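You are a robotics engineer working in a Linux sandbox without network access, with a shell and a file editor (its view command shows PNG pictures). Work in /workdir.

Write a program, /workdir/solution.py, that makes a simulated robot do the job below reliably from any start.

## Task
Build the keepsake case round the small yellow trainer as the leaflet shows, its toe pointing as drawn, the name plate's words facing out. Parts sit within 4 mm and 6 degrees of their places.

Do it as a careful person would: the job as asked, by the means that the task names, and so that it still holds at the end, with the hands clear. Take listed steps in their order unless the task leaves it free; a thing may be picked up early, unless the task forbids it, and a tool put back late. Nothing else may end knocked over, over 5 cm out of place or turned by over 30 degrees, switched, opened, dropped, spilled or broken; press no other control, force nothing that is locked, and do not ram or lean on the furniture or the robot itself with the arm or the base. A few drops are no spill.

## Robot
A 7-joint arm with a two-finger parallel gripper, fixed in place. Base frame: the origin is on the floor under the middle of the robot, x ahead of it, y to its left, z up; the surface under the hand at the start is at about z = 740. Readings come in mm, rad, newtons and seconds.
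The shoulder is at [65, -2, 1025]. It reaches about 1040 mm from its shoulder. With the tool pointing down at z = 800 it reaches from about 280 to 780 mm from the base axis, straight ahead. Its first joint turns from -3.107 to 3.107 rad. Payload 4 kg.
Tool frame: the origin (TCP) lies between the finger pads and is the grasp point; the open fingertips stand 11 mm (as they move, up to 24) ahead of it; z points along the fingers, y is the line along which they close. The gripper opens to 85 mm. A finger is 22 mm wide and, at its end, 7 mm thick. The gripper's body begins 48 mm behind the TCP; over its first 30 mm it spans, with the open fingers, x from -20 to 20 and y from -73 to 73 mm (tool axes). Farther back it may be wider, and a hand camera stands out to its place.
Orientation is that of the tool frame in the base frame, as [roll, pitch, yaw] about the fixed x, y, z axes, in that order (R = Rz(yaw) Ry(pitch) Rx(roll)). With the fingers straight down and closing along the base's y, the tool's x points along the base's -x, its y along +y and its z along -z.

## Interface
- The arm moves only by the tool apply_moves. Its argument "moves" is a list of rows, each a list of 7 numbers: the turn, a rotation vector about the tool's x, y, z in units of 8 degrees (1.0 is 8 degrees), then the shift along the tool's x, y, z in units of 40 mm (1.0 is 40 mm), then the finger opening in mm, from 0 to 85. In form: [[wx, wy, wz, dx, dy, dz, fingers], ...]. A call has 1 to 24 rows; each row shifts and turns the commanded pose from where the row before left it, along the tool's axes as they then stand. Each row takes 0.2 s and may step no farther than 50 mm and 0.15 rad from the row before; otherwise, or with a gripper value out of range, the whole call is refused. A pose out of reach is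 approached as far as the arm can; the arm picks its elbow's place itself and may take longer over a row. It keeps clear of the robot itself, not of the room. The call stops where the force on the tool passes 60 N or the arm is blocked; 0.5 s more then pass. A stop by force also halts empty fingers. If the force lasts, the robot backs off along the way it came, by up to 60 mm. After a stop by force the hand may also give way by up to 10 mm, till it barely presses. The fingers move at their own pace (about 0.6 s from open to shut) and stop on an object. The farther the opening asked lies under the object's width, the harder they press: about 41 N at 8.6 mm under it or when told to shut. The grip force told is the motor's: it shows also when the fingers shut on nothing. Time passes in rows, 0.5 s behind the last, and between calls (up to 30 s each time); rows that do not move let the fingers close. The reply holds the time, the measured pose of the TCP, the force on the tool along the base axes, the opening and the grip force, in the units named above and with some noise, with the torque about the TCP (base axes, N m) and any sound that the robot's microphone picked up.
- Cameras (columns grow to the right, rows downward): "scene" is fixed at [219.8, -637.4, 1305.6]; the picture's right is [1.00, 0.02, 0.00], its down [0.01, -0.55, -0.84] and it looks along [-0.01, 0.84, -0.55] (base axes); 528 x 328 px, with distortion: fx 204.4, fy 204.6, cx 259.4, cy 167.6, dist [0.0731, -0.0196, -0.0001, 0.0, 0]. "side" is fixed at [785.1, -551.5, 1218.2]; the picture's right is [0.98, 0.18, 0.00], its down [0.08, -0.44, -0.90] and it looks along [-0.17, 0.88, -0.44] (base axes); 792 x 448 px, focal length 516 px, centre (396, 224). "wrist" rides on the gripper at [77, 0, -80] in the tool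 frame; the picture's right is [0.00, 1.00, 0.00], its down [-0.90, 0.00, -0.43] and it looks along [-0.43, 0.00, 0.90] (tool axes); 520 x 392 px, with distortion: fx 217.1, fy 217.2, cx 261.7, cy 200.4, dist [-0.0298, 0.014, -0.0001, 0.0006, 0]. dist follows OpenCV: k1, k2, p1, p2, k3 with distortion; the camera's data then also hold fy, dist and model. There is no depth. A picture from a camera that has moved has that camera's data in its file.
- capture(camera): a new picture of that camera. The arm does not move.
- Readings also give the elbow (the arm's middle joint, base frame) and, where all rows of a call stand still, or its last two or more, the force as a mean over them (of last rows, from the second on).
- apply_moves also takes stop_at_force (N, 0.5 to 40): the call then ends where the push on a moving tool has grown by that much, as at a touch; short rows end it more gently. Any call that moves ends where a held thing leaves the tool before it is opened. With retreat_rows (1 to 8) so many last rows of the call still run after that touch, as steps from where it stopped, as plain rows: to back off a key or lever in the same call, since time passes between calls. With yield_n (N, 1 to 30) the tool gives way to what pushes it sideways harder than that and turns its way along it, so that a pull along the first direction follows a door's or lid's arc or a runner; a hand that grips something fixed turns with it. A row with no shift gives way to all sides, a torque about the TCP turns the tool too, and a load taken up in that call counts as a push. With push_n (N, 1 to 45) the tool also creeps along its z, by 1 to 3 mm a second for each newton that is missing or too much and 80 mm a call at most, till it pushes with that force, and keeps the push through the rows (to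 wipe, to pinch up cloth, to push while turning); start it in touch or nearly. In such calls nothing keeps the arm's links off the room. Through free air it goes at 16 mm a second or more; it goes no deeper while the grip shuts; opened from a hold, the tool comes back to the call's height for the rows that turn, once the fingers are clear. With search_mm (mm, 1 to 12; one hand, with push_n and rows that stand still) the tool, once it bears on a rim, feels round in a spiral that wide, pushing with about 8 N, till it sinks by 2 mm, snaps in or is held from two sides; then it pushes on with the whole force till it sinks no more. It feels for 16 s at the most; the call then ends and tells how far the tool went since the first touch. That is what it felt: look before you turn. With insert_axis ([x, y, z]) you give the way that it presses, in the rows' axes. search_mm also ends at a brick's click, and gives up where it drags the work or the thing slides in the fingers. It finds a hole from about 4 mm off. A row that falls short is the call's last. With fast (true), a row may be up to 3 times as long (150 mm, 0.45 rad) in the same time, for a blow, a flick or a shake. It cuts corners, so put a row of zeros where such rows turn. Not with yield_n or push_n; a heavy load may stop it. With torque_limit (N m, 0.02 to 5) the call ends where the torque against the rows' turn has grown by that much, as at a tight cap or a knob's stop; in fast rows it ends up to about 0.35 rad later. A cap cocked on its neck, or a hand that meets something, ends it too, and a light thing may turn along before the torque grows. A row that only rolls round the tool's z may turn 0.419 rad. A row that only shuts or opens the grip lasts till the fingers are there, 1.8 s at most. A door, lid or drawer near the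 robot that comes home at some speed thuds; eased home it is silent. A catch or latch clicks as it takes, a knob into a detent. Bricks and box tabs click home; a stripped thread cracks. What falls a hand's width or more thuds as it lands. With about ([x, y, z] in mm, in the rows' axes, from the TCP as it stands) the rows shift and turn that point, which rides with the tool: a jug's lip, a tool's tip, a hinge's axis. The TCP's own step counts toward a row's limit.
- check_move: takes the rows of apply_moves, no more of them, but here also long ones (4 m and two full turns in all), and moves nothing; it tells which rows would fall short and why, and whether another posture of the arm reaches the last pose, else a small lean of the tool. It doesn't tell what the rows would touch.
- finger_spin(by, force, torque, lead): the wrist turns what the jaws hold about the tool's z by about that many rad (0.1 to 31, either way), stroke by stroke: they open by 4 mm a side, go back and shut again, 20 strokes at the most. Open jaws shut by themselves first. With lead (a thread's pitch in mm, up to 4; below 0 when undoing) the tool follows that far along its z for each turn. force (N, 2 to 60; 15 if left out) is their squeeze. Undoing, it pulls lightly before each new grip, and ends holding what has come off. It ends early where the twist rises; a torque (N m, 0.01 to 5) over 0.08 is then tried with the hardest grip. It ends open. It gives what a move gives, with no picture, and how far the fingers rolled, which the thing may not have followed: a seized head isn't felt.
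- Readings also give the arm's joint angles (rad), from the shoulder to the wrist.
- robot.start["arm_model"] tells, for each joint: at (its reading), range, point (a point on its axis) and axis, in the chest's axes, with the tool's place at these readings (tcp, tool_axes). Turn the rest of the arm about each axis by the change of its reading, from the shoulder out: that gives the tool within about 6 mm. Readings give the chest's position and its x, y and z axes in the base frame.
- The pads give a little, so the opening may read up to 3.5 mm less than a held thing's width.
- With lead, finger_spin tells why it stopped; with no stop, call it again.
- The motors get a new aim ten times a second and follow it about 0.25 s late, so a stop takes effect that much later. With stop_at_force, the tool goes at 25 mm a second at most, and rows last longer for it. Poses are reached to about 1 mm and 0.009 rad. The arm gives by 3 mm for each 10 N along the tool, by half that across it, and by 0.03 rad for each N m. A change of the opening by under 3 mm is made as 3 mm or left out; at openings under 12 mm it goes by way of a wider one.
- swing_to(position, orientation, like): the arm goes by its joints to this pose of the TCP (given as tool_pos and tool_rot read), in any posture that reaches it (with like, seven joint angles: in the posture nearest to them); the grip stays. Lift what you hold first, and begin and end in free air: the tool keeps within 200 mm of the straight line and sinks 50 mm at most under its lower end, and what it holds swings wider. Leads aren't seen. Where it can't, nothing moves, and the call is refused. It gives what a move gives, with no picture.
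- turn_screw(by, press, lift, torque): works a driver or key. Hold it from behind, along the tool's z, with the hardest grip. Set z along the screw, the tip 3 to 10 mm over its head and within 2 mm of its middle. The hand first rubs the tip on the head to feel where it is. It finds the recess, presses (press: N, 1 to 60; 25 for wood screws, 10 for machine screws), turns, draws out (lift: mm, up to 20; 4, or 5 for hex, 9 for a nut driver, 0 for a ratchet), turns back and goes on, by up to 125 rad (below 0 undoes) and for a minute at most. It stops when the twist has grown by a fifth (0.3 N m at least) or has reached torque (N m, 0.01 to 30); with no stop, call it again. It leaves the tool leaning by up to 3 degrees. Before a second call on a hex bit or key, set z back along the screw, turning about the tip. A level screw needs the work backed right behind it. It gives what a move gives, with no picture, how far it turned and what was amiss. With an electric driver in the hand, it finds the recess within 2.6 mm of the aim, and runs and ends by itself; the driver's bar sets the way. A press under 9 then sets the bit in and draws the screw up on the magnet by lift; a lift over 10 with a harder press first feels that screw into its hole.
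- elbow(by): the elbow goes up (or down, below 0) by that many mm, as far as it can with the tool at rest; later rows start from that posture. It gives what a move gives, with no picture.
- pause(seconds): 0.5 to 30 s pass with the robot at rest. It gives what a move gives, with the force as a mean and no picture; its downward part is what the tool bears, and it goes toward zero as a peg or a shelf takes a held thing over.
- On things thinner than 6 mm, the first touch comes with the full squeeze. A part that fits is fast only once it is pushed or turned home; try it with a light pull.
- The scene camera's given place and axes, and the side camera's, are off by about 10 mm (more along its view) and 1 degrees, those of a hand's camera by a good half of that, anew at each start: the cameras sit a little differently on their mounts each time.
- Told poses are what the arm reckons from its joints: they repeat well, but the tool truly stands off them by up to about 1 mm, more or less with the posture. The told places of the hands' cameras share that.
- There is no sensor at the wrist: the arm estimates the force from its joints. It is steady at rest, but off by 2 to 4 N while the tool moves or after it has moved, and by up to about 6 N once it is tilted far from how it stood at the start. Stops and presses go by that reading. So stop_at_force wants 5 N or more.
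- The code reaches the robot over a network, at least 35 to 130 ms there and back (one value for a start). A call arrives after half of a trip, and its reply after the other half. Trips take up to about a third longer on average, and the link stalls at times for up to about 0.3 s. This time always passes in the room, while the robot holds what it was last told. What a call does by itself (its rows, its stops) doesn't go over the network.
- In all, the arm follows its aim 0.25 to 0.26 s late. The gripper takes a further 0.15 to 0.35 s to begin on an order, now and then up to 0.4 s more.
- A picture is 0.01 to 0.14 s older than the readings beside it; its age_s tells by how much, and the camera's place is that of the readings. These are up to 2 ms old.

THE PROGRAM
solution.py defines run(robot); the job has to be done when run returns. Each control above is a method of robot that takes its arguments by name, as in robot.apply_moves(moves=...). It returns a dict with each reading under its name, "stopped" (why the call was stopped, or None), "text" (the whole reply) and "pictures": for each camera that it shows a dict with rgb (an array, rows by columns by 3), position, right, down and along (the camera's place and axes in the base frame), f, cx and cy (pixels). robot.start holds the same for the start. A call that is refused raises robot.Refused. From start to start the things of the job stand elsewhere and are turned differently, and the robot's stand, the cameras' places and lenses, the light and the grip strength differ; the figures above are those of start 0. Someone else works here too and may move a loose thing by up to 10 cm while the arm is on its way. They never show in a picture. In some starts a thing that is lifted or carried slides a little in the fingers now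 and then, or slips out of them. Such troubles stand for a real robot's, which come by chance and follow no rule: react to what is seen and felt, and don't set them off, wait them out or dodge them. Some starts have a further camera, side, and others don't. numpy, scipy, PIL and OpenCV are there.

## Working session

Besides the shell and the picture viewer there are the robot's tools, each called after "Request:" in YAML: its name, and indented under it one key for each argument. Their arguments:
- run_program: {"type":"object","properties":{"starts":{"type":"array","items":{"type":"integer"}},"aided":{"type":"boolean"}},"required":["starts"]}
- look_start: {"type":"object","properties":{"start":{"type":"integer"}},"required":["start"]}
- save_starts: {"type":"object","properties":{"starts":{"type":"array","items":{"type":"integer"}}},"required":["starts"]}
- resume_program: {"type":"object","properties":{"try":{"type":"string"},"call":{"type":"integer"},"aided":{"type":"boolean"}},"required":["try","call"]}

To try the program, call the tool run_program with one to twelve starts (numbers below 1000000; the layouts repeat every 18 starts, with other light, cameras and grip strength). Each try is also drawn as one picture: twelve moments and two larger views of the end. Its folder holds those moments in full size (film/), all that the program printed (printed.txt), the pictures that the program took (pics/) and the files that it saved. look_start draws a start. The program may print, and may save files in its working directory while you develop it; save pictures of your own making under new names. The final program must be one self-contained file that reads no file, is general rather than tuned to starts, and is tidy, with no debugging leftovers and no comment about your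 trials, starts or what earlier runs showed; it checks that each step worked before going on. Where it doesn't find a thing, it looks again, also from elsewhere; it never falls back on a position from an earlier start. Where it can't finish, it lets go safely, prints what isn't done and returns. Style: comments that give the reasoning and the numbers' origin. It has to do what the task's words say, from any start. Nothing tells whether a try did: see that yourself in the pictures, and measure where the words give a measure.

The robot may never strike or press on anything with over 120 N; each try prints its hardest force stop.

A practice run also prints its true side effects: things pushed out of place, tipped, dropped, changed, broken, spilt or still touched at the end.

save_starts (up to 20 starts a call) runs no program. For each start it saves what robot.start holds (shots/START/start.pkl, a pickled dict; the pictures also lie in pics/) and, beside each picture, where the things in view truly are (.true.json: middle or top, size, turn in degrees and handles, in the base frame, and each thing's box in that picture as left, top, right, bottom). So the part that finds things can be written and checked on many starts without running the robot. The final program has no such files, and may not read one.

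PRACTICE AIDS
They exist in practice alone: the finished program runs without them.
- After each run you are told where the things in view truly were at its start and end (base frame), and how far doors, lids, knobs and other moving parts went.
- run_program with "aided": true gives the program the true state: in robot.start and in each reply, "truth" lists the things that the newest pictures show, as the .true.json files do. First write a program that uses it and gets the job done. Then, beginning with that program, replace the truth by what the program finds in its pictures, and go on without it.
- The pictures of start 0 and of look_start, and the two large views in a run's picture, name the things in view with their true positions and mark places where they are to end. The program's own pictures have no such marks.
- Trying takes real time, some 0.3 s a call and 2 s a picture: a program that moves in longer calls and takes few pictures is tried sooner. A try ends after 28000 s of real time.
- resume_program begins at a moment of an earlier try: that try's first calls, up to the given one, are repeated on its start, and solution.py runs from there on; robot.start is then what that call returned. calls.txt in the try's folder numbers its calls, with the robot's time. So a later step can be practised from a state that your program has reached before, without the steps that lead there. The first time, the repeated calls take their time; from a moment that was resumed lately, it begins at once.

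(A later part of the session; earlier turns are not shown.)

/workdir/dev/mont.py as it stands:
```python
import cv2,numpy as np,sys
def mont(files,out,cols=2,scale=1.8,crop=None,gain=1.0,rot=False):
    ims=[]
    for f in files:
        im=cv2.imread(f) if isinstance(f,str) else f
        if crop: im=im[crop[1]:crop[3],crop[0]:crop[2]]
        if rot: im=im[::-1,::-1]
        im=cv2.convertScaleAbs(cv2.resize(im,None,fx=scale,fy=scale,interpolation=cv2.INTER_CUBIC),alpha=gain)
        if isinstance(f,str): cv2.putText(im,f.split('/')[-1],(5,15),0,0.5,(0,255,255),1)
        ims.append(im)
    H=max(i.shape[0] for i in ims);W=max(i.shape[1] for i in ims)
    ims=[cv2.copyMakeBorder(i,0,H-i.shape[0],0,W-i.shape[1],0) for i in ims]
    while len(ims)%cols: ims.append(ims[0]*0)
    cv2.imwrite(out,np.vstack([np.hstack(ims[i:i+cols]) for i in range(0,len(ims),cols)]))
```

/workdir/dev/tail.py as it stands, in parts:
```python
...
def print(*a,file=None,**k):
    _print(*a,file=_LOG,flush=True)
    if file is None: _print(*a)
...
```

```bash
cd /workdir; cat > dev/check49.py <<'EOF'
import numpy as np
# base, wall, left post, right post, trainer, panes (2), long pane, plate, lid: x, y, z, yaw (true, at the end)
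E={142:[(526,241,750,-101),(586,230,804,-101),(508,359,804,-100),(467,137,804,-10),(538,239,797,-101),(558,350,810,-11),(516,128,810,-10),(487,247,810,79),(461,252,767,-101),(537,239,870,-100)],
143:[(425,230,750,-138),(465,185,804,-138),(483,335,804,-138),(314,185,804,-48),(432,223,797,-139),(517,298,810,-49),(348,147,810,-48),(399,259,810,42),(381,279,767,-139),(432,222,870,42)],
144:[(510,316,750,-148),(542,265,804,-148),(584,410,805,-147),(393,289,805,-57),(514,310,797,-149),(611,368,810,123),(420,247,810,123),(488,349,810,32),(475,372,767,-148),(515,307,870,-147)],
145:[(448,219,750,22),(425,275,804,22),(358,140,804,22),(567,224,804,112),(444,228,797,22),(339,187,810,112),(549,270,810,112),(462,183,810,22),(473,158,767,22),(443,229,870,22)],
146:[(569,307,750,71),(512,327,804,71),(570,187,804,71),(643,401,804,160),(559,311,797,71),(522,204,810,-19),(595,418,810,-19),(606,294,810,71),(631,286,767,71),(560,311,870,71)],
147:[(582,320,750,-115),(637,295,805,-115),(592,439,805,-114),(499,234,805,-25),(591,316,797,-115),(638,419,810,-24),(544,214,810,-25),(546,336,810,65),(523,347,767,-114),(591,316,870,-115)],
148:[(538,362,750,67),(483,386,804,67),(531,243,804,67),(618,451,804,156),(531,364,797,67),(485,262,810,-23),(573,471,810,-23),(574,347,810,67),(599,337,767,67),(528,365,870,-113)],
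149:[(475,344,750,147),(442,293,804,147),(591,316,805,148),(401,438,805,-122),(469,334,797,147),(564,273,810,57),(374,395,810,57),(495,377,810,-33),(510,399,767,147),(470,335,870,-33)],
150:[(563,262,750,55),(514,297,804,55),(530,147,804,55),(661,332,804,143),(553,268,797,54),(489,177,810,-35),(619,361,810,-35),(595,240,810,55),(617,224,767,55),(554,268,870,55)],
151:[(595,328,750,-112),(651,305,804,-112),(601,447,804,-112),(516,238,804,-22),(607,323,797,-111),(647,429,810,-22),(563,220,810,-22),(559,343,810,68),(534,352,767,-112),(604,323,870,68)]}
S={142:(526,241,-101),143:(425,230,-138),144:(534,333,-147),145:(448,219,22),146:(589,336,56),147:(609,335,-133),148:(568,385,44),149:(474,343,147),150:(563,262,55),151:(597,330,-135)}
W=[(0,50,804,0,360),(-113,-50,804,0,360),(113,-50,804,90,360),(0,0,797,0,360),(-113,0,810,90,180),(113,0,810,90,180),(0,-50,810,0,180),(0,-76.25,767,0,360),(0,0,870,0,180)]
for k,L in E.items():
    b=L[0]; a=np.radians(b[3]); R=np.array([[np.cos(a),-np.sin(a)],[np.sin(a),np.cos(a)]]); o=b[:2]+R@(0,10.6)
    d=[np.linalg.norm(np.r_[(np.array(p[:2])-o)@R-w[:2],p[2]-w[2]]) for p,w in zip(L[1:],W)]
    y=[abs((p[3]-b[3]-w[3]+w[4]/2)%w[4]-w[4]/2) for p,w in zip(L[1:],W)]
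    print(k,np.round(d,1),'worst turn',max(y),'base moved',round(np.hypot(b[0]-S[k][0],b[1]-S[k][1])),b[3]-S[k][2])
EOF
python3 dev/check49.py; for k in 142 147 149; do echo == $k; cat runs/049_start$k/printed.txt; ls runs/049_start$k runs/049_start$k/film; done
```

```text
142 [0.8 1.  1.4 1.6 0.1 1.2 1.6 1.6 0.6] worst turn 1.0 base moved 0 0
143 [0.6 0.4 1.5 0.9 1.  0.5 0.5 0.2 0.2] worst turn 1.0 base moved 0 0
144 [0.4 1.5 1.2 3.4 1.2 0.2 1.2 0.4 0.6] worst turn 1.0 base moved 29 -1
145 [0.4 0.1 1.  0.8 0.6 1.2 0.9 0.4 1. ] worst turn 0.0 base moved 0 0
146 [0.4 0.6 0.  0.5 0.4 1.  0.3 0.4 1.2] worst turn 1.0 base moved 35 15
147 [1.2 2.3 1.1 0.8 1.7 0.9 0.7 0.9 0.8] worst turn 1.0 base moved 31 18
148 [0.8 1.  0.6 3.5 0.9 1.  0.5 0.9 1.2] worst turn 1.0 base moved 38 23
149 [0.2 1.1 1.3 1.1 0.6 1.7 1.5 0.8 0.8] worst turn 1.0 base moved 1 0
150 [0.7 0.5 0.9 1.3 1.6 0.4 0.7 0.4 0.3] worst turn 2.0 base moved 0 0
151 [0.4 0.6 0.1 2.4 0.3 0.9 0.6 0.6 1.3] worst turn 1.0 base moved 3 23
== 142
Trouble with the right post: the right post slipped out of the fingers.
Trouble with the name plate: the name plate is not seen in its place.
The case is built.
runs/049_start142:
calls.txt
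film
film.png
pics
printed.txt
solution.py

runs/049_start142/film:
00_0s.png
01_45s.png
02_96s.png
03_123s.png
04_158s.png
05_205s.png
06_323s.png
07_401s.png
08_495s.png
09_612s.png
10_802s.png
11_970s.png
== 147
Trouble with the left pane: the left pane slipped out of the fingers.
The case is built.
runs/049_start147:
calls.txt
film
film.png
pics
printed.txt
solution.py

runs/049_start147/film:
00_0s.png
01_46s.png
02_85s.png
03_112s.png
04_141s.png
05_183s.png
06_228s.png
07_284s.png
08_361s.png
09_452s.png
10_561s.png
11_695s.png
== 149
Trouble with the lid: the lid slipped out of the fingers.
The case is built.
runs/049_start149:
calls.txt
film
film.png
pics
printed.txt
solution.py

runs/049_start149/film:
00_0s.png
01_45s.png
02_83s.png
03_112s.png
04_144s.png
05_183s.png
06_246s.png
07_307s.png
08_380s.png
09_482s.png
10_602s.png
11_728s.png
```

View /workdir/runs/049_start142/film.png

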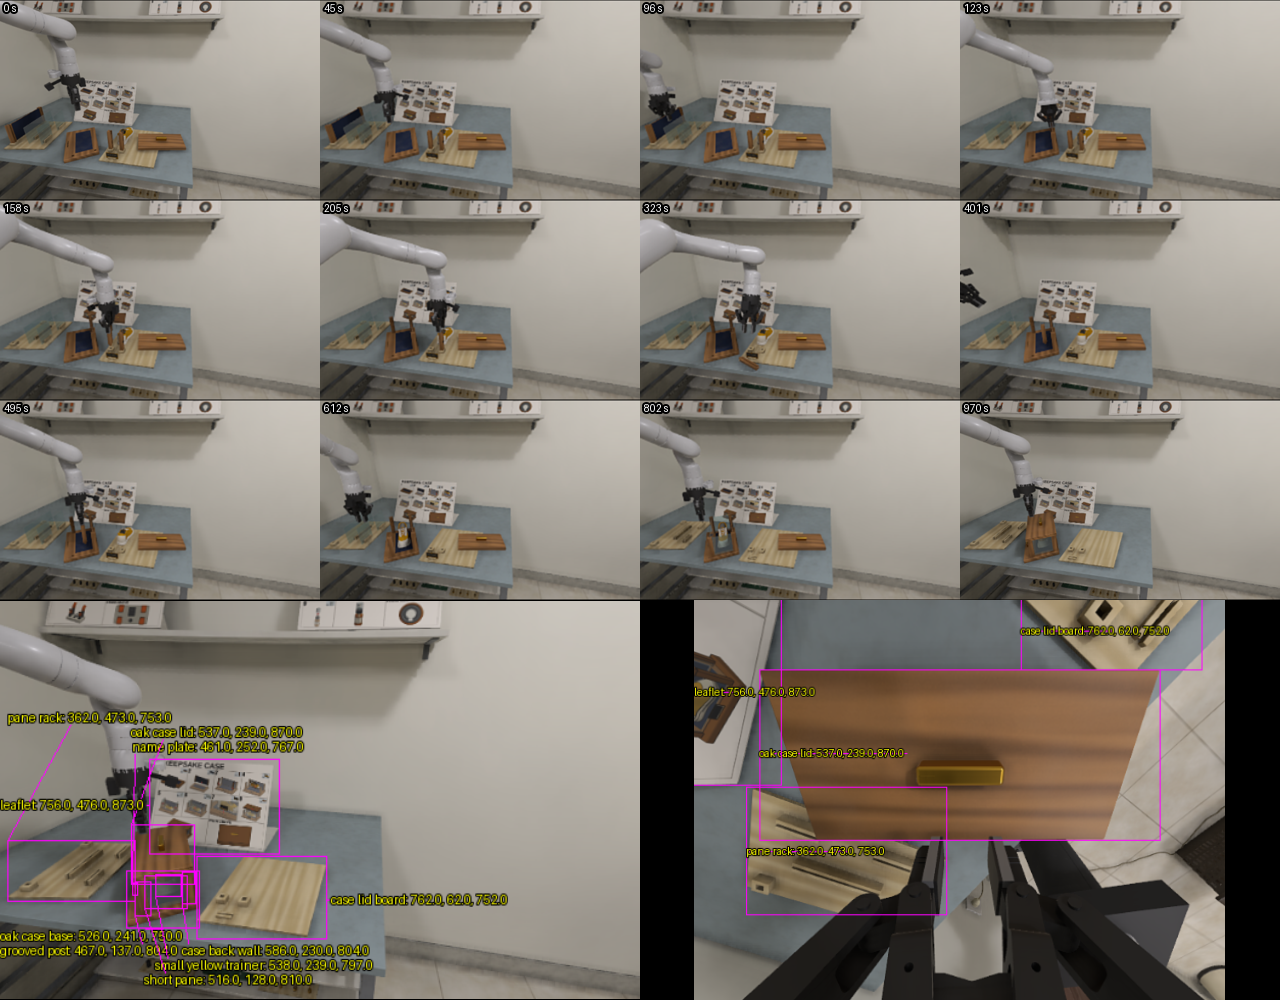

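```bash
cd /workdir; cat dev/rp.py; cat dev/sheet.py; ls src; grep -n "trainer" solution.py | head -120
```

```text
# offline replay of a final-build run from its pictures
import sys,os,glob,json,pickle,re,time
os.chdir('/tmp')
exec(''.join(open(f).read() for f in sorted(glob.glob('/workdir/src/[a-z]_*.py'))))
exec(open('/workdir/dev/mont.py').read())
np.set_printoptions(precision=2,suppress=True,linewidth=220)
QUIET=[False]
def note(tag,*a):
    if QUIET[0]: return
    out=[]
    for x in a:
        if isinstance(x,Thing): out.append(x.name)
        elif isinstance(x,Fit): out.append('{sup %.2f/%.2f n%d d %s}'%(x.support,x.weakest,len(x.hits),np.round(x.change[:6],1)))
        else: out.append('%.1f'%x if isinstance(x,float) else str(x))
    print('  v%d %s:'%(J.k-1,tag),*out)
class Fake:
    def __init__(s,k): s.start=pickle.load(open(f'/workdir/shots/{k if os.path.exists(f"/workdir/shots/{k}") else k%18}/start.pkl','rb'))
class Done(Exception): pass
def recorded(run):
    f0=Fake(0); M=told_mount(f0.start['pictures']['wrist'],Arm(f0).pose); out=[]
    k=run.split('start')[1]
    if os.path.exists(f'/workdir/shots/{k}/start.pkl'):
        f0.start=pickle.load(open(f'/workdir/shots/{k}/start.pkl','rb')); M=told_mount(f0.start['pictures']['wrist'],Arm(f0).pose)
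    for f in sorted(glob.glob(f'/workdir/runs/{run}/pics/*_wrist.json'))[1:]:
        p=json.load(open(f)); p['rgb']=cv2.imread(f[:-4]+'png')[...,::-1].copy()
        out.append((int(os.path.basename(f)[:3]),p,told_mount(p,np.eye(4))@inv(M)))
    return out
class Replay(Job):
    def __init__(s,run,until=None):
        global J; J=s
        super().__init__(Fake(int(run.split('start')[1]))); s.R=recorded(run); s.k=0; s.V=[]; s.until=until; a=s.arm; a.reading=dict(a.reading,stopped=None); s.cur=None; s.states=[]
        def go(p): a.aim=p; a.reading.update(tool_pos=p[:3,3],tool_rot=Rotation.from_matrix(p[:3,:3]).as_euler('xyz'))
        s.go=go
        a.line=lambda *p,**k: go(p[-1]) if p else None
        def fingers_(o): a.opening=o; w=s.cur.grip.width if s.cur and s.cur.grip else 0; a.reading['finger_gap']=max(o,w)
        a.fingers=fingers_; a.rest_a_moment=lambda:None
    def travel(s,goal): s.go(goal)
    def grasp(s,part,views): s.cur=part; super().grasp(part,views)
    def seat(s,part,place,entry):
        if s.k<len(s.R) and s.R[s.k][0]-s.R[s.k-1][0]>34: raise Trouble('does not go in (replay)')
        s.go(place@inv(part.local))
    def shoot(s):
        if s.k>=len(s.R) or s.k==s.until: raise Done
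        n,p,tool=s.R[s.k]; e=np.abs(six_of(inv(s.arm.aim)@tool)).max()
        if e>12:
            print('  v%d call %d: pose differs by %.0f'%(s.k,n,e))
            if s.held: s.arm.reading['finger_gap']=0; s.checked(None)
        s.go(tool); s.k+=1; v=View(p,tool,s.arm.gap); s.V.append(v); v.n=n
        v.things={t.name:t.pose for t in s.things if t.local is not None}
        return v
    def play(s):
        to_do=list(s.parts)
        try:
            s.survey()
            while to_do: s.build_in(to_do[0]); to_do[:1]=s.disturbed()
        except (Stuck,Done) as e: print('end',repr(e))
        return s
def draw(j,v,shape,pose,half=70,out=400,col=(0,255,0)):
    z=4; m=j.mount; c=v.pixels(carry(pose,shape.solids.middle[0]),m); im=cv2.resize(v.rgb[...,::-1],None,fx=z,fy=z,interpolation=cv2.INTER_CUBIC)
    for a,b in carry(pose,shape.edges):
        for p in (v.pixels(np.linspace(a,b,max(3,int(np.linalg.norm(a-b)/3))),m)*z+z/2-.5).round().astype(int): cv2.circle(im,tuple(int(x) for x in p),1,col,-1)
    im=cv2.copyMakeBorder(im,1500,1500,1500,1500,0); x,y=np.clip(c*z+1500,z*half,3800).astype(int); return cv2.resize(im[y-z*half:y+z*half,x-z*half:x+z*half],(out,out),interpolation=cv2.INTER_AREA)
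def save(j,f):
    pickle.dump(dict(mount=j.mount,cast=j.cast,things={t.name:t.pose for t in j.things},V=[(v.things,v.opening) for v in j.V]),open(f,'wb'))
def load(run,k):
    """the replayed state at view k"""
    j=Replay(run); d=pickle.load(open(f'/tmp/{run}.pkl','rb')); j.mount,j.cast=d['mount'],d['cast']
    for (n,p,tool),(th,o) in zip(j.R,d['V']): v=View(p,tool,o); v.things=th; v.n=n; j.V.append(v)
    for t in j.things: t.put(j.V[k].things[t.name])
    j.mind_the_room(); j.k=k+1
    return j
if __name__=='__main__' and sys.argv[0].endswith('rp.py'):
    j=Replay(sys.argv[1]).play(); save(j,f'/tmp/{sys.argv[1]}.pkl')
exec(open('/workdir/dev/rp.py').read())
def sheet(run,ks,out,cols=3,scale=1):
    R=recorded(run); ims=[]
    for k in ks:
        im=R[k][1]['rgb'][...,::-1].copy(); cv2.putText(im,'v%d c%d'%(k,R[k][0]),(5,385),0,0.6,(0,255,255),2); ims.append(im); print(k,R[k][0],R[k][2][:3,3].round(),round(180-tilt_of(R[k][2])),round(yaw_of(R[k][2])))
    mont(ims,out,cols=cols,scale=scale)
if sys.argv[1:]: sheet(sys.argv[1],[int(k) for k in sys.argv[2:]],'/tmp/m.png')
a_geom.py
b_arm.py
c_see.py
d_search.py
e_fit.py
f_things.py
f_zlost.py
g_bench.py
h_job.py
1:"""Build the keepsake case round the trainer, in the leaflet's order.
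755:def trainer_paint(points, normals):
761:# The trainer's origin is under the middle of its sole, its toe towards +x. Its edges are the seams
776:    (2, 2, 0.4, 0, 0, 1.5), enough=0.68, twins=[180], paint=trainer_paint,
782:# The rack holds the wall and the panes, the board the posts and the plate; the trainer stands on it.
892:# The case leaves no room to take the trainer by its sides, so the heel's wall is pinched. That
893:# wall is 7 mm thick and slopes by 7 degrees; with the pads along it, the trainer hangs level.
999:# On its side, the trainer is taken between the sole and the collar or the forefoot's top.
1030:        Part('trainer', TRAINER, [shift(0.7, 0.7, 1)], FREE, TRAINER_GRIPS, TRAINER_HOLDS, level=TRAY),
1942:    def follow_turn(self, trainer):
1943:        """Allow for the pinch on its round heel having turned the trainer, as it does by up to 4 degrees."""
1944:        view, heel = self.shoot(), trainer.pose @ HEEL
1946:        squashes = [inv(trainer.local) @ np.diag([1.02, length, 1.02, 1]) @ trainer.local
1948:        fit = max((Fit(carry(squash, TRAINER.edges), TRAINER.solids, trainer.pose, self.solids(opaque=True), [view],
1952:            trainer.put(heel @ turn(z=fit.change[5]) @ inv(heel) @ trainer.pose, self.arm)
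2177:        """The parts that have to be put in again after a fall: only the trainer stands loose in the case."""
2178:        trainer = next(part for part in self.parts if part.shape is TRAINER)
2181:            if shaken and trainer.bearer is self.base and self.parts[-1].bearer is not self.base:
2182:                self.verify(trainer)
2185:            return [trainer]
```

```bash
cd /workdir; cat >> dev/check49.py <<'EOF'
print('trainer offsets in the case frame')
import importlib.util,io,contextlib
def show(E):
  for k,L in E.items():
    b=L[0]; a=np.radians(b[3]); R=np.array([[np.cos(a),-np.sin(a)],[np.sin(a),np.cos(a)]])
    # the case's middle from all the fitted parts
    o=np.mean([np.array(p[:2])-R@w[:2] for i,(p,w) in enumerate(zip(L[1:],W)) if i!=3]+[b[:2]+R@(0,10.6)],0)
    print(k,k%18,np.round((np.array(L[4][:2])-o)@R,1),L[4][3]-b[3])
show(E)
with contextlib.redirect_stdout(io.StringIO()):
    ns={}; exec(open('dev/check.py').read(),ns)
show(ns['E'])
EOF
python3 dev/check49.py | tail -20
```

```text
trainer offsets in the case frame
142 16 [-0.7  1.3] 0
143 17 [-0.4 -0.6] -1
144 0 [-0.5 -3. ] -1
145 1 [-0.1 -0.7] 0
146 2 [0.3 0.1] 0
147 3 [-0.2 -0.4] 0
148 4 [-1.2 -3.2] 0
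149 5 [-0.5  0.6] 0
150 6 [-1.   0.9] -1
151 7 [0.  2.4] 1
133 7 [0.  0.8] 0
134 8 [-0.6 -1. ] -1
135 9 [-1.3  0.4] 0
136 10 [-0.5 -1.8] 0
137 11 [-1.5 -0.5] 0
138 12 [ 0.5 -0.3] 0
139 13 [0.1 2. ] 0
140 14 [ 0.1 -0.1] 0
141 15 [-0.1 -0.9] 0
```

```bash
cd /workdir; sed -n 1560,2216p solution.py
```

```text
        """
        point = self.base.pose[:3, 3]
        views = [self.look_at(point, [self.arm.bearing(point) + side]) for side in (-130, -45, 45, 130)]
        free = dict(spread=(10, 10, 0, 0, 0, 3), mount_spread=(6, 6, 6, 0.7, 0.7, 0.7))
        others = self.solids([self.base], opaque=True)
        # The felt comes first, as its bold outline can be caught from far off.
        felt = Fit(BASE.edges[:4], BASE.solids, self.base.pose, others, views + far_views, self.mount,
                   self.base.pose, reaches=(24, 16, 10, 6, 3), **free)
        fit = max((Fit(BASE.edges, BASE.solids, pose, others, views + far_views, felt.mount, pose, **free)
                   for pose in (felt.pose, felt.pose @ turn(z=180))), key=lambda fit: fit.support)
        if fit.support < 0.8:
            raise Trouble('the views of the base do not agree')
        self.mount = fit.mount
        self.base.put(fit.pose)
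        return views

    def find_again(self, thing):
        """Whether a loose thing that isn't where it was can be found; it may have been moved by 100 mm."""
        point = thing.pose[:3, 3]
        views = []
        for higher, radius in ((80, 140), (180, 300)):
            views += self.look_round(point, higher)
            pose, _ = self.spot(thing, views, point, radius)
            if thing.shape in (RACK, BOARD) and abs(wrap(yaw_of(pose) - yaw_of(thing.pose))) > 90:
                pose = pose @ turn(z=180)
            fit = self.settle(thing, views, pose)
            if fit.good:
                thing.put(fit.pose)
                return True
        return False

    def clues(self, part, views):
        """What the views show of a part's colours, beyond all else that is known."""
        known = [(self.TOP, 'table'), (Boxes.of((*FELT, 0, 1.3)).at(self.base.pose), 'felt')] + [
            (thing.shape.solids.at(thing.pose), 'mixed' if thing.shape is TRAINER else thing.shape.colours)
            for thing in self.things if thing is not part]
        return [Clues(view, self.mount, self.cast, known, part.shape.colours.split()) for view in views]

    def seek(self, part):
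        """Find a part that has fallen, however it lies: by its colours from afar, then from close by."""
        shape, views = part.shape, []
        point = np.r_[(part.pose[:3, 3] if part.lost_at is None else part.lost_at)[:2], FLOOR]
        guesses = [part.pose, *part.homes(15), *self.base.pose @ part.places]
        part.astray = True
        for radius, higher in ((280, 0), (450, 100)):
            part.lost_at = point
            views += self.look_about(point, higher)
            # What it fell on may have been pushed a little.
            for thing in self.things:
                if thing.level and thing is not part and thing is not self.leaflet:
                    fit = self.fit(thing, views)
                    if fit.good and len(fit.hits) > 80:
                        thing.put(fit.pose, thing.bearer)
            ground, others = Ground(self.solids([part]), point), self.solids([part], opaque=True)
            clues = self.clues(part, views)
            poses, _ = likely_poses(shape, clues, ground, point, radius, guesses)
            part.put(poses[0])
            part.lost_at, middle = None, (part.pose @ shape.middle)[:3, 3]
            near = self.look_about(middle)
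            views += near
            clues += self.clues(part, near)
            poses, cover = likely_poses(shape, clues, ground, middle, 60, [*poses[:3], *guesses])
            fit = best_fit(shape, poses, cover, views, self.mount, others)
            if len(fit.hits) > 150 and fit.support - shape.enough > max(0, 0.1 - 2 * fit.colours):
                break
        else:
            part.lost_at = point
            raise Stuck(f'the {part.name} is not to be found')
        pose = ground.snapped(shape, fit.pose)
        if shape is POST:
            pose = by_its_grooves(pose, views, self.mount, others)
        if shape.glass and tilt_of(pose) > 90:
            pose = shape.turned(pose, turn(x=180))
        part.put(pose, self.base if shape is LID and self.covers_case(pose) else None)
        return views

    def covers_case(self, pose):
        return pose[2, 3] > FLOOR + 100 and np.linalg.norm(pose[:2, 3] - self.base.pose[:2, 3]) < 130

# --------------------------------------------------------------------------- the job

class Job(Bench):
    """Takes each part from where it stands to its place in the case."""

    LIFT = 28.0    # out of a holder, whose rails are 18 mm high, with room to spare
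    HOVER = 18.0   # over the point where a part begins to go in; it may have slid down in the fingers
    SLIDE = 40.0   # the fingers reach 36 mm down a part; beyond that it is out of them
    # A hole draws a part in from about 1.3 mm off, so these offsets cover some 2.5 mm all round.
    NUDGES = [(0, 0)] + [turn(z=angle)[:2, 0] * 1.5 for angle in (90, 270, 30, 210, 150, 330)]
    # The plate's slot has only 0.7 mm of play. The pads centre the plate along it, but not across.
    FINE_NUDGES = [(0, 0.7 * k) for k in (0, 1, -1, 2, -2, 3, -3, 4, -4, 5, -5)] + NUDGES[3:]
    # A pane has 2 mm of play at each end, and 1.8 mm across the grooves' mouths.
    PANE_NUDGES = [(0, 0), (2.7, 0), (-2.7, 0), (0, 1.5), (0, -1.5), (5.4, 0), (-5.4, 0)]

    def __init__(self, robot):
        super().__init__(robot)
        self.slid = np.eye(4)   # how far the base has been slid in all

    # ---- choosing a grip

    def off_and_up(self, part, grip, way, height):
        """The open hand's poses from a grip up to `height`: straight up, or by `way` if the part has fallen."""
        *way, last = way if part.astray else way[:1]
        return way + self.column(last, hand(grip.opening), height)

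    def strain(self, part, poses, ways, rise):
        """How awkward each of the grips' ways (last axis) is for the arm with a part at each of `poses`."""
        return np.max([self.arm.strain(poses[..., None, :, :] @ [way[end] for way in ways], rise)
                       for end in ((0, -1) if part.astray else (0,))], axis=0)

    def costs(self, part, grips, goals, entry, start=None):
        """What it costs to bring a part to each goal by each grip (last axis), taking it at `start`."""
        placing = self.strain(part, goals, [grip.leaving for grip in grips], entry + self.HOVER)
        taking = 0 if start is None else self.strain(part, start, [grip.taking for grip in grips], self.LIFT)
        return [grip.cost for grip in grips] + placing + taking

    def choose(self, part, grips, goals, entry, dislike=0.0):
        """Set the cheapest grip that leaves room round the hand at both ends; returns its goal's index."""
        solids, safe = self.solids([part]) + self.TOP, self.safe
        # Round a fallen part, the fingertips have to come close to what it lies on.
        tight, tips = (0.5, shift(z=-3)) if part.astray else (1.5, np.eye(4))

        def room(boxes, poses, least=15.0):
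            for pose in poses:
                least = least and min(least, boxes.at(pose).gap(solids, 15))
                least *= least > tight
            return least

        rooms = {part.grip: 15.0} if part is self.held else {
            grip: room(hand(grip.opening), self.off_and_up(part, grip, self.upright(part) @ grip.taking, safe))
            for grip in grips if self.arm.strain(part.pose @ grip.taking[0], self.LIFT) < np.inf}
        grips, best, choice = [grip for grip in rooms if rooms[grip]], np.inf, None
        if not grips:
            return None
        costs = (self.costs(part, grips, goals, entry, None if part is self.held else part.pose).T + dislike).T
        # Where the hand was blocked once it will be so again; 10 is about what setting a part down once more costs.
        costs += sum(10 * alike(part.pose @ [grip.taking[0] for grip in grips], pose) for pose in part.balked)
        least = costs + [12 / max(rooms[grip], 2) for grip in grips]
        for goal, k in zip(*np.unravel_index(np.argsort(least, axis=None), least.shape)):
            if least[goal, k] >= best:
                break
            grip = grips[k]
            boxes = hand(grip.opening) + fingers(grip.width).at(tips)
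            gap = room(boxes, self.column(goals[goal] @ grip.pose, boxes, safe), rooms[grip])
            gap = gap and room(hand(grip.opening), self.off_and_up(part, grip, goals[goal] @ grip.leaving, safe), gap)
            if gap and costs[goal, k] + 12 / max(gap, 2) < best:
                best, choice, part.grip = costs[goal, k] + 12 / max(gap, 2), goal, grip
        return choice

    def plan(self, part):
        """Choose a grip and a place in the case."""
        choice = self.choose(part, part.grips, self.base.pose @ part.places, part.entry)
        part.place = None if choice is None else part.places[choice]
        return choice is not None

    def rests(self, part):
        """Where a fallen part can be set down: groups of (poses, how deep it goes in, into what), the upright first.

        A post or the wall stands on its pegs on level ground, a sheet in its holder or its place. A
        sheet can also stand on its end in the holder, and all but a pane can be picked up lying.
        """
        shape = part.shape
        frames, solids = [thing.pose for thing in (self.base, self.rack, self.board)], self.solids([part])

        def level(way, marks=Boxes(), uneven=0.5):
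            return Ground(solids + marks, self.base.pose[:3, 3]).level_spots(shape, way, frames, uneven), FREE, None

        def held_in(*angles):
            home = part.holder.pose @ part.home
            poses = [shape.turned(home, turn(y=angle) @ turn(z=yaw)) for angle in angles for yaw in (0, 180)]
            poses = [shift(z=TRAY - shape.solids.at(pose).heights[0]) @ pose for pose in poses]
            return np.array(poses), part.sunk, part.holder

        if shape is TRAINER:
            # With a finger under its sole, it is set on the sole's edge, 10 degrees short of its balance.
            tilts = (0,) if part is self.held and part.grip in part.grips else (-42, -35, 35, 42)
            edges = [shift(y=-25 * np.sign(tilt)) for tilt in tilts]
            spots = level(np.eye(4))[0][::3]
            return [(np.concatenate([spots @ edge @ turn(x=tilt) @ inv(edge) for tilt, edge in zip(tilts, edges)]),
                     FREE, None)]
        if shape in (POST, WALL):
            ways = [turn(x=90), turn(x=-90)] + [turn(y=90), turn(y=-90)] * (shape is POST)
            # The wall is too large for most level patches, but can lie across the edge of the base or a tray.
            return ([level(np.eye(4), BASE_MARKS.at(self.base.pose))] + [level(way) for way in ways]
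                    + [level(way, uneven=FLOOR - TABLE + 2) for way in ways if shape is WALL])
        # Stood on a corner, 10 degrees short of its balance, it drops upright between the rails.
        tilt = np.degrees(np.arctan2(*shape.solids.half[0, ::2])) - 10
        return ([held_in(*[up + share * tilt for share in (0, -0.5, 0.5, -1, 1) for up in (0, 180)[:1 + shape.glass]]),
                 (self.base.pose @ part.places, part.entry, self.base)]
                + [held_in(90), held_in(-90)] * (shape is not LONG_PANE)
                + [level(turn(x=angle)) for angle in (90, -90) if shape is PLATE])

    def dislike(self, part, poses, upright):
        """What speaks against each of a group of rests: being far off, aslant, or not yet `upright`."""
        dislike = np.abs(np.linalg.norm(poses[:, :2, 3], axis=1) - 570) / 80 + 3 * (poses is not upright)
        dislike += 8 * (1 - np.abs(poses[:, 2, :3]).max(1)) ** 0.5
        if len(poses) and len(upright) and abs(poses[0, 2, 2]) < 0.5:
            # The arm can't always turn it upright at once; then the grip after this one has to.
            ground = part.shape.solids.at(poses[0]).heights[0]
            grips = [grip for grip in odd_grips(part)
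                     if hand(grip.opening).at(poses[0] @ grip.taking[0]).heights[0] > ground]
            finish = self.costs(part, grips, upright[::1 + len(upright) // 200], FREE).min(0)
            dislike += 10 + (finish + self.strain(part, poses, [grip.taking for grip in grips], self.LIFT)).min(1)
            dislike[alike(poses, part.pose)] = np.inf
        return dislike

    def leads_on(self, part, pose, upright):
        """Whether there is a clear grip by which a part at `pose` could be stood upright."""
        state = part.local, part.bearer, part.grip
        part.put(pose)
        choice = self.choose(part, odd_grips(part), upright[::1 + len(upright) // 200], FREE)
        part.local, part.bearer, part.grip = state
        return choice is not None

    def plan_rest(self, part):
        """Choose a grip and where to set a part down for a new one; returns the latter, as for set_down()."""
        fallen = part.astray and part.holds
        groups = self.rests(part) if fallen else [(part.taken_from[0][None], part.sunk, part.holder)]
        rests = [(pose, entry, holder) for poses, entry, holder in groups for pose in poses]
        poses, upright = np.array([rest[0] for rest in rests]), groups[0][0]
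        dislike = np.concatenate([self.dislike(part, group[0], upright) for group in groups])
        grips = list(odd_grips(part))
        if part.shape.glass and part is not self.held:
            grips += scoops(part, Ground(self.solids([part]), part.pose[:3, 3]))
        for _ in range(20):
            choice = self.choose(part, grips, poses, min(rest[1] for rest in rests), dislike)
            if choice is None:
                break
            if part is self.held or abs(poses[choice, 2, 2]) > 0.5 or self.leads_on(part, poses[choice], upright):
                return rests[choice]
            dislike[alike(poses, poses[choice])] = np.inf
        raise Stuck(f'no grip on the {part.name} is both within reach and clear')

    def handy_case(self):
        """Where the base should be slid for all its places to be well within reach, if anywhere."""
        case = self.base.pose
        outward = turn(z=self.arm.bearing(case[:3, 3]))[:3, :3]
        grid = np.arange(-120, 61, 6), np.arange(-30, 31, 15), np.arange(-32, 33, 4)
        moves = np.array(list(itertools.product(*grid)))

        def moved(move):
            return shift(*outward @ (*move[:2], 0)) @ case @ turn(z=move[2])

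        cases = np.array([moved(move) for move in moves])
        # A cost of 4 is still easy. A slide may end a step of the grid short, so those count too.
        costs = [self.costs(part, part.grips, cases[:, None] @ part.places, part.entry,
                            None if part.astray else part.pose).min((1, 2))
                 for part in self.parts if part.bearer is not self.base]
        strain = np.clip(np.array(costs) - 4, 0, 100).sum(0)
        strain = maximum_filter(strain.reshape([len(ticks) for ticks in grid]), (3, 1, 3)).ravel()
        effort = moves.any(1) + np.hypot(moves[:, 0], moves[:, 1]) / 60 + np.abs(moves[:, 2]) / 40
        # In all, the base has to stay within 5 cm and 30 degrees of where it stood.
< truncated lines 253-367 >
...rt, felt=False):
        """Allow for a held part having slid and turned in the plane of the pads; its height may have been `felt`."""
        # A pane shows only its edge, and the plate is too small to tell a turn from a shift.
        if part.shape not in (WALL, POST, LID):
            return
        shape, view = part.shape, self.against_felt(part) if part.shape is POST else self.shoot()
        before, pads = view.tool @ part.local, view.tool @ shift(z=fingertip(part.grip.width) - 11)
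        pads = pads @ turn(y=np.degrees(np.arctan2(pads[2, 0], pads[2, 2])))   # with z as upright as it can be
        fit = Fit(shape.edges, shape.solids, before, Boxes(), [view], self.mount, pads,
                  (3, 0.3, 0.7 if felt else 3, 0.3, 3, 0.3), hunt=4)
        pose = pads @ step(fit.change[:6] * (1, 0, 1, 0, 1, 0)) @ inv(pads) @ before
        moved = six_of(inv(before @ shape.foot) @ pose @ shape.foot)
        # The picture is good to about a millimetre and a degree; what hasn't slid is known better.
        if fit.support > 0.6 and (felt or np.abs(moved).max() > 1.3):
            part.local = inv(view.tool) @ pose

    def follow_turn(self, trainer):
        """Allow for the pinch on its round heel having turned the trainer, as it does by up to 4 degrees."""
        view, heel = self.shoot(), trainer.pose @ HEEL
        # Meanwhile it is squashed by 10 to 20 % between the fingers, and bulges by 2 %.
        squashes = [inv(trainer.local) @ np.diag([1.02, length, 1.02, 1]) @ trainer.local
                    for length in np.arange(0.8, 0.93, 0.02)]
        fit = max((Fit(carry(squash, TRAINER.edges), TRAINER.solids, trainer.pose, self.solids(opaque=True), [view],
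                       self.mount, heel, (2, 0.7, 0.7, 0.5, 0.7, 2), hunt=3) for squash in squashes),
                  key=lambda fit: fit.support)
        if fit.support > TRAINER.enough:
            trainer.put(heel @ turn(z=fit.change[5]) @ inv(heel) @ trainer.pose, self.arm)

    def see(self, thing, sides=(-90, 90)):
        """A view of the base or a tray from over its middle, in which it is measured."""
        for _ in range(2):
            view = self.look_at(thing.pose[:3, 3], yaw_of(thing.pose) + np.array(sides))
            if self.confirm(thing, [view]):
                return view
            self.find_again(thing)
        raise Trouble(f'the {thing.name} is not seen')

    def hover(self, part):
        """Bring a part over its place, and measure the case from there unless the lid hides it."""
        for _ in range(4):
            if not self.plan(part):
                raise Trouble(f'the {part.name} does not reach its place in this grip')
            # A pane may have slid much further, so it is held as high as the reach allows.
            for rise in self.HOVER * np.array([2, 1.5, 1] if part.shape.glass else [1]):
                goal = shift(z=part.entry + rise) @ self.base.pose @ part.place @ inv(part.local)
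                if self.arm.spare_reach(goal) > 3:
                    break
            self.travel(goal)
            view = self.shoot()
            self.checked(None)
            if part.shape is LID or self.confirm(self.base, [self.past_the_load(view)]):
                return
            self.find_again(self.base)
        raise Trouble('the case is not seen from over its place')

    def lower(self, goal, speed, force=9.0):
        """Move a held part; returns whether it met something on the way. The reading is up to 4 N off."""
        stopped = self.arm.line(goal, speed=speed, stop_at_force=force)
        self.checked(None)
        return bool(stopped)

    def poise(self, part, place, aside, clear):
        """Hold a part `aside` of a place and `clear` over it; returns the aim that brings it down there."""
        arm = self.arm
        goal = place @ shift(*aside) @ inv(part.local)
        if part.height_over(place) < clear:
            self.checked(arm.line(shift(z=goal[2, 3] + clear - arm.aim[2, 3]) @ arm.aim, speed=20))
        self.lower(shift(z=clear) @ goal, 15)
        arm.rest_a_moment()
        # The joints stop a little short of their aim, and stay so on the way down.
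        return shift(*(arm.aim - arm.pose)[:2, 3] * 0.7) @ goal

    def feel_down(self, part, place, entry, aside, clear):
        """Go `aside` of a place at the height `clear`, and down till the part rests; returns its height."""
        goal = self.poise(part, place, aside, clear)
        met = self.lower(shift(z=max(entry - 7, -3)) @ goal, 8)
        if entry > 7 and (not met or part.height_over(place) < entry / 2):
            # 3 mm beyond its place the arm presses with about 5 N.
            self.lower(shift(z=-3) @ goal, 20 if entry > 20 else 8)
        return part.height_over(place)

    def enters_grooves(self, pane, goal):
        """Whether a pane goes 7 mm into its grooves, rather than landing on a post.

        Held up at one end, a pane turns in the fingers at 0.4 N m. For a short one that is 8 N, so a
        light stop comes first. For the long one it is 4 N, which only shows in readings at rest.
        """
        free = self.arm.force[2]
        for depth in (7, 10):
            met = self.lower(shift(z=pane.entry - depth) @ goal, 8, force=5.5)
            if met or self.arm.force[2] - free < 2.7:
                return not met
        raise Trouble(f'the {pane.name} is caught at one end')

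    def slide_in(self, pane, place):
        """Let a pane down between its posts; where it lands on them, try a little aside."""
        clear = pane.height_over(place) - 3
        for nudge in self.PANE_NUDGES:
            goal = self.poise(pane, place, nudge, clear)
            if self.enters_grooves(pane, goal):
                break
            clear = max(pane.height_over(place), pane.entry) + 6
        else:
            raise Trouble(f'the {pane.name} does not go in')
        self.lower(shift(z=-3) @ goal, 20)
        # The hand stops short by as much as the pane has slid in the fingers, which reach 36 mm down it.
        if pane.height_over(place) > 35:
            raise Trouble(f'the {pane.name} jams between its posts')

    def seat(self, part, place, entry):
        """Put a held part `entry` deep into a place; where it lands on the rim, try a little aside."""
        if entry == POST_HEIGHT:
            return self.slide_in(part, place)
        home = entry / 2
        height = self.feel_down(part, place, entry, (0, 0), entry + self.HOVER - 5)
        if height < -2.3 and entry < FREE:
            raise Trouble(f'the {part.name} finds nothing to rest on')
        if height < home:
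            return
        # It is on the rim, or it is home and has slid down in the fingers: a touch well beside the
        # opening, where there is only rim, tells by how much. A post may have turned between the pads,
        # so only across them is it sure to be beside.
        most = height if height < self.SLIDE else max(height - entry, 0)
        beside = 6 * (inv(place) @ self.arm.aim)[:2, 1] if part.shape is POST else (0, -6)
        slide = self.feel_down(part, place, entry, beside, entry + most + 4) - entry
        part.put(shift(z=-np.clip(slide, 0, self.SLIDE)) @ part.pose, self.arm)
        # If it was home, the same way in is the best one.
        if height - slide < home and self.feel_down(part, place, entry, (0, 0), entry + 4) < home:
            return
        for nudge in self.FINE_NUDGES if part.shape is PLATE else self.NUDGES:
            # What has slid may have turned too, and with less of it between the pads it does so at a touch.
            if slide > 2.5:
                self.follow_slide(part, felt=True)
            if self.feel_down(part, place, entry, nudge, entry + 4) < home:
                return
        raise Trouble(f'the {part.name} does not go in')

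    def release(self, part, pose, bearer):
        """Let go of a part that rests at `pose`, and rise clear of it."""
        arm, grip = self.arm, part.grip
        part.put(pose, bearer)
        arm.fingers(grip.width + 12)
        way, clear = arm.aim @ inv(grip.pose) @ grip.leaving, part.shape.solids.at(pose).heights[1] + 25
        self.checked(arm.line(*self.off_and_up(part, grip, way, clear), speed=50))

    def verify(self, part):
        """See that a part sits in its place, with a millimetre and two degrees to spare."""
        views = [self.see(self.base)]
        # A pane barely shows there; but it was felt to go down its whole height between the posts.
        if part.shape.glass:
            return
        for last in (False, True):
            fit = self.fit(part, views)
            off = six_of(inv(part.pose) @ fit.pose)
            # Let go at a slant, the plate stays leaning by 8 degrees, which shows best at its top.
            leans = part.shape is PLATE and abs(off[1]) > 1.5
            if fit.good and np.linalg.norm(off[:3]) < 3 and np.linalg.norm(off[3:]) < 4 and not leans:
                return
            if not last:
                views.append(self.see(self.base, (0, 180)))
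        if fit.good:
            part.put(fit.pose, self.base)
        raise Trouble(f'the {part.name} is not seen in its place')

    def set_down(self, part, pose, entry, holder):
        """Set a held part down for a new grip. A holder is measured first, as it may have been pushed."""
        if holder:
            local = inv(holder.pose) @ pose
            self.see(holder)
            pose = holder.pose @ local
        self.travel(shift(z=entry + self.SLIDE) @ pose @ inv(part.local))
        self.seat(part, pose, entry)
        self.release(part, pose, holder)
        # A pane is the same both ways up, so one that stands level in the rack is as the kit had it.
        if part.shape.glass and holder is self.rack and abs(pose[2, 2]) > 0.999:
            part.astray = False

    def put_back(self):
        """Return the held part to where it was taken; once that has failed, any rest will do."""
        part = self.held
        try:
            self.set_down(part, *self.plan_rest(part))
        except Trouble:
            part.astray = True
            raise

    def draw_case_near(self):
        """Slide the base by its wall where some of its places are hard to reach; returns whether it did."""
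        wall = self.parts[0]
        goal = self.handy_case() if wall.bearer is self.base else None
        if goal is None:
            return False
        views = self.locate(wall)
        if self.choose(wall, wall.grips, (goal @ wall.place)[None], 0) is None:
            return False
        self.grasp(wall, views)
        before = self.base.pose
        self.arm.line(goal @ inv(before) @ self.arm.aim, speed=15, stop_at_force=20)
        case = wall.pose @ inv(wall.place)
        self.base.put(shift(*case[:2, 3], FLOOR) @ turn(z=yaw_of(case)))
        self.release(wall, self.base.pose @ wall.place, self.base)
        # The wall twists in the fingers, so the base lags behind.
        self.see(self.base)
        self.slid = self.slid @ inv(before) @ self.base.pose
        return True

    def take(self, part):
        """Get a part into the hand by a grip that will do for its place."""
        # The case is best moved as soon as the wall is in; as it lags, that may take a second go.
        if part is self.parts[1] and not part.taken_from and self.draw_case_near():
            self.draw_case_near()
        for _ in range(4):
            if part.shape is LID and part.taken_from:   # in the hand, it will hide the case
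                self.see(self.base)
            views = self.locate(part)
            if tilt_of(part.pose) < 40 and self.plan(part):
                return self.pick(part, views)
            if part.astray and part.holds:
                rest = self.plan_rest(part)
                self.pick(part, views)
                self.set_down(part, *rest)
            elif not self.draw_case_near():
                break
        raise Trouble(f'no grip on the {part.name} will do for its place')

    def build_in(self, part, attempts=12):
        """One step of the leaflet; after a trouble it goes on from whatever state things are in."""
        second_go = False
        for _ in range(attempts):
            try:
                # What has failed twice in one grip gets a new one; a pane does so at once, as the
                # camera sees it edge-on and can't tell whether it has turned in the fingers.
                if self.held and (second_go or part.shape.glass or part.grip not in part.grips):
                    self.put_back()
                second_go = self.held is part
                if not second_go:
                    self.take(part)
                self.hover(part)
                if part.shape is TRAINER:
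                    self.follow_turn(part)
                elif second_go or part.shape is LID:   # which goes in too little for a slide to be felt
                    self.follow_slide(part)
                self.seat(part, self.base.pose @ part.place, part.entry)
                part.astray = False
                self.release(part, self.base.pose @ part.place, self.base)
                return self.verify(part)
            except Trouble as trouble:
                print(f'Trouble with the {part.name}: {trouble}.')
        raise Stuck(f'the {part.name} could not be put in')

    def disturbed(self):
        """The parts that have to be put in again after a fall: only the trainer stands loose in the case."""
        trainer = next(part for part in self.parts if part.shape is TRAINER)
        shaken, self.shaken = self.shaken, False
        try:
            if shaken and trainer.bearer is self.base and self.parts[-1].bearer is not self.base:
                self.verify(trainer)
        except Trouble as trouble:
            print(f'After the fall, {trouble}.')
            return [trainer]
        return []

    def stand_clear(self):
        """Leave nothing in the hand, and the hand above everything."""
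        arm = self.arm
        try:
            if self.held:
                self.put_back()
        except Stuck as trouble:
            print(f'While clearing up: {trouble}.')
        if self.held:
            # It is lowered onto whatever is under it; past the table's edge it is better kept.
            fall = TABLE - 10 - self.load().at(arm.aim).heights[0]
            if arm.line(shift(z=fall) @ arm.aim, speed=25, stop_at_force=9):
                arm.fingers(self.held.grip.opening)
                self.held.put(self.held.pose)
        arm.line(*self.column(arm.aim, self.load(), self.safe + 10)[1:])


def run(robot):
    job = Job(robot)
    to_do = list(job.parts)
    try:
        job.survey()
        while to_do:
            job.build_in(to_do[0])
            to_do[:1] = job.disturbed()
        print('The case is built.')
    except Stuck as trouble:
        print(f'Stopped: {trouble}. Not in place: {", ".join(part.name for part in to_do)}.')
    job.stand_clear()
```

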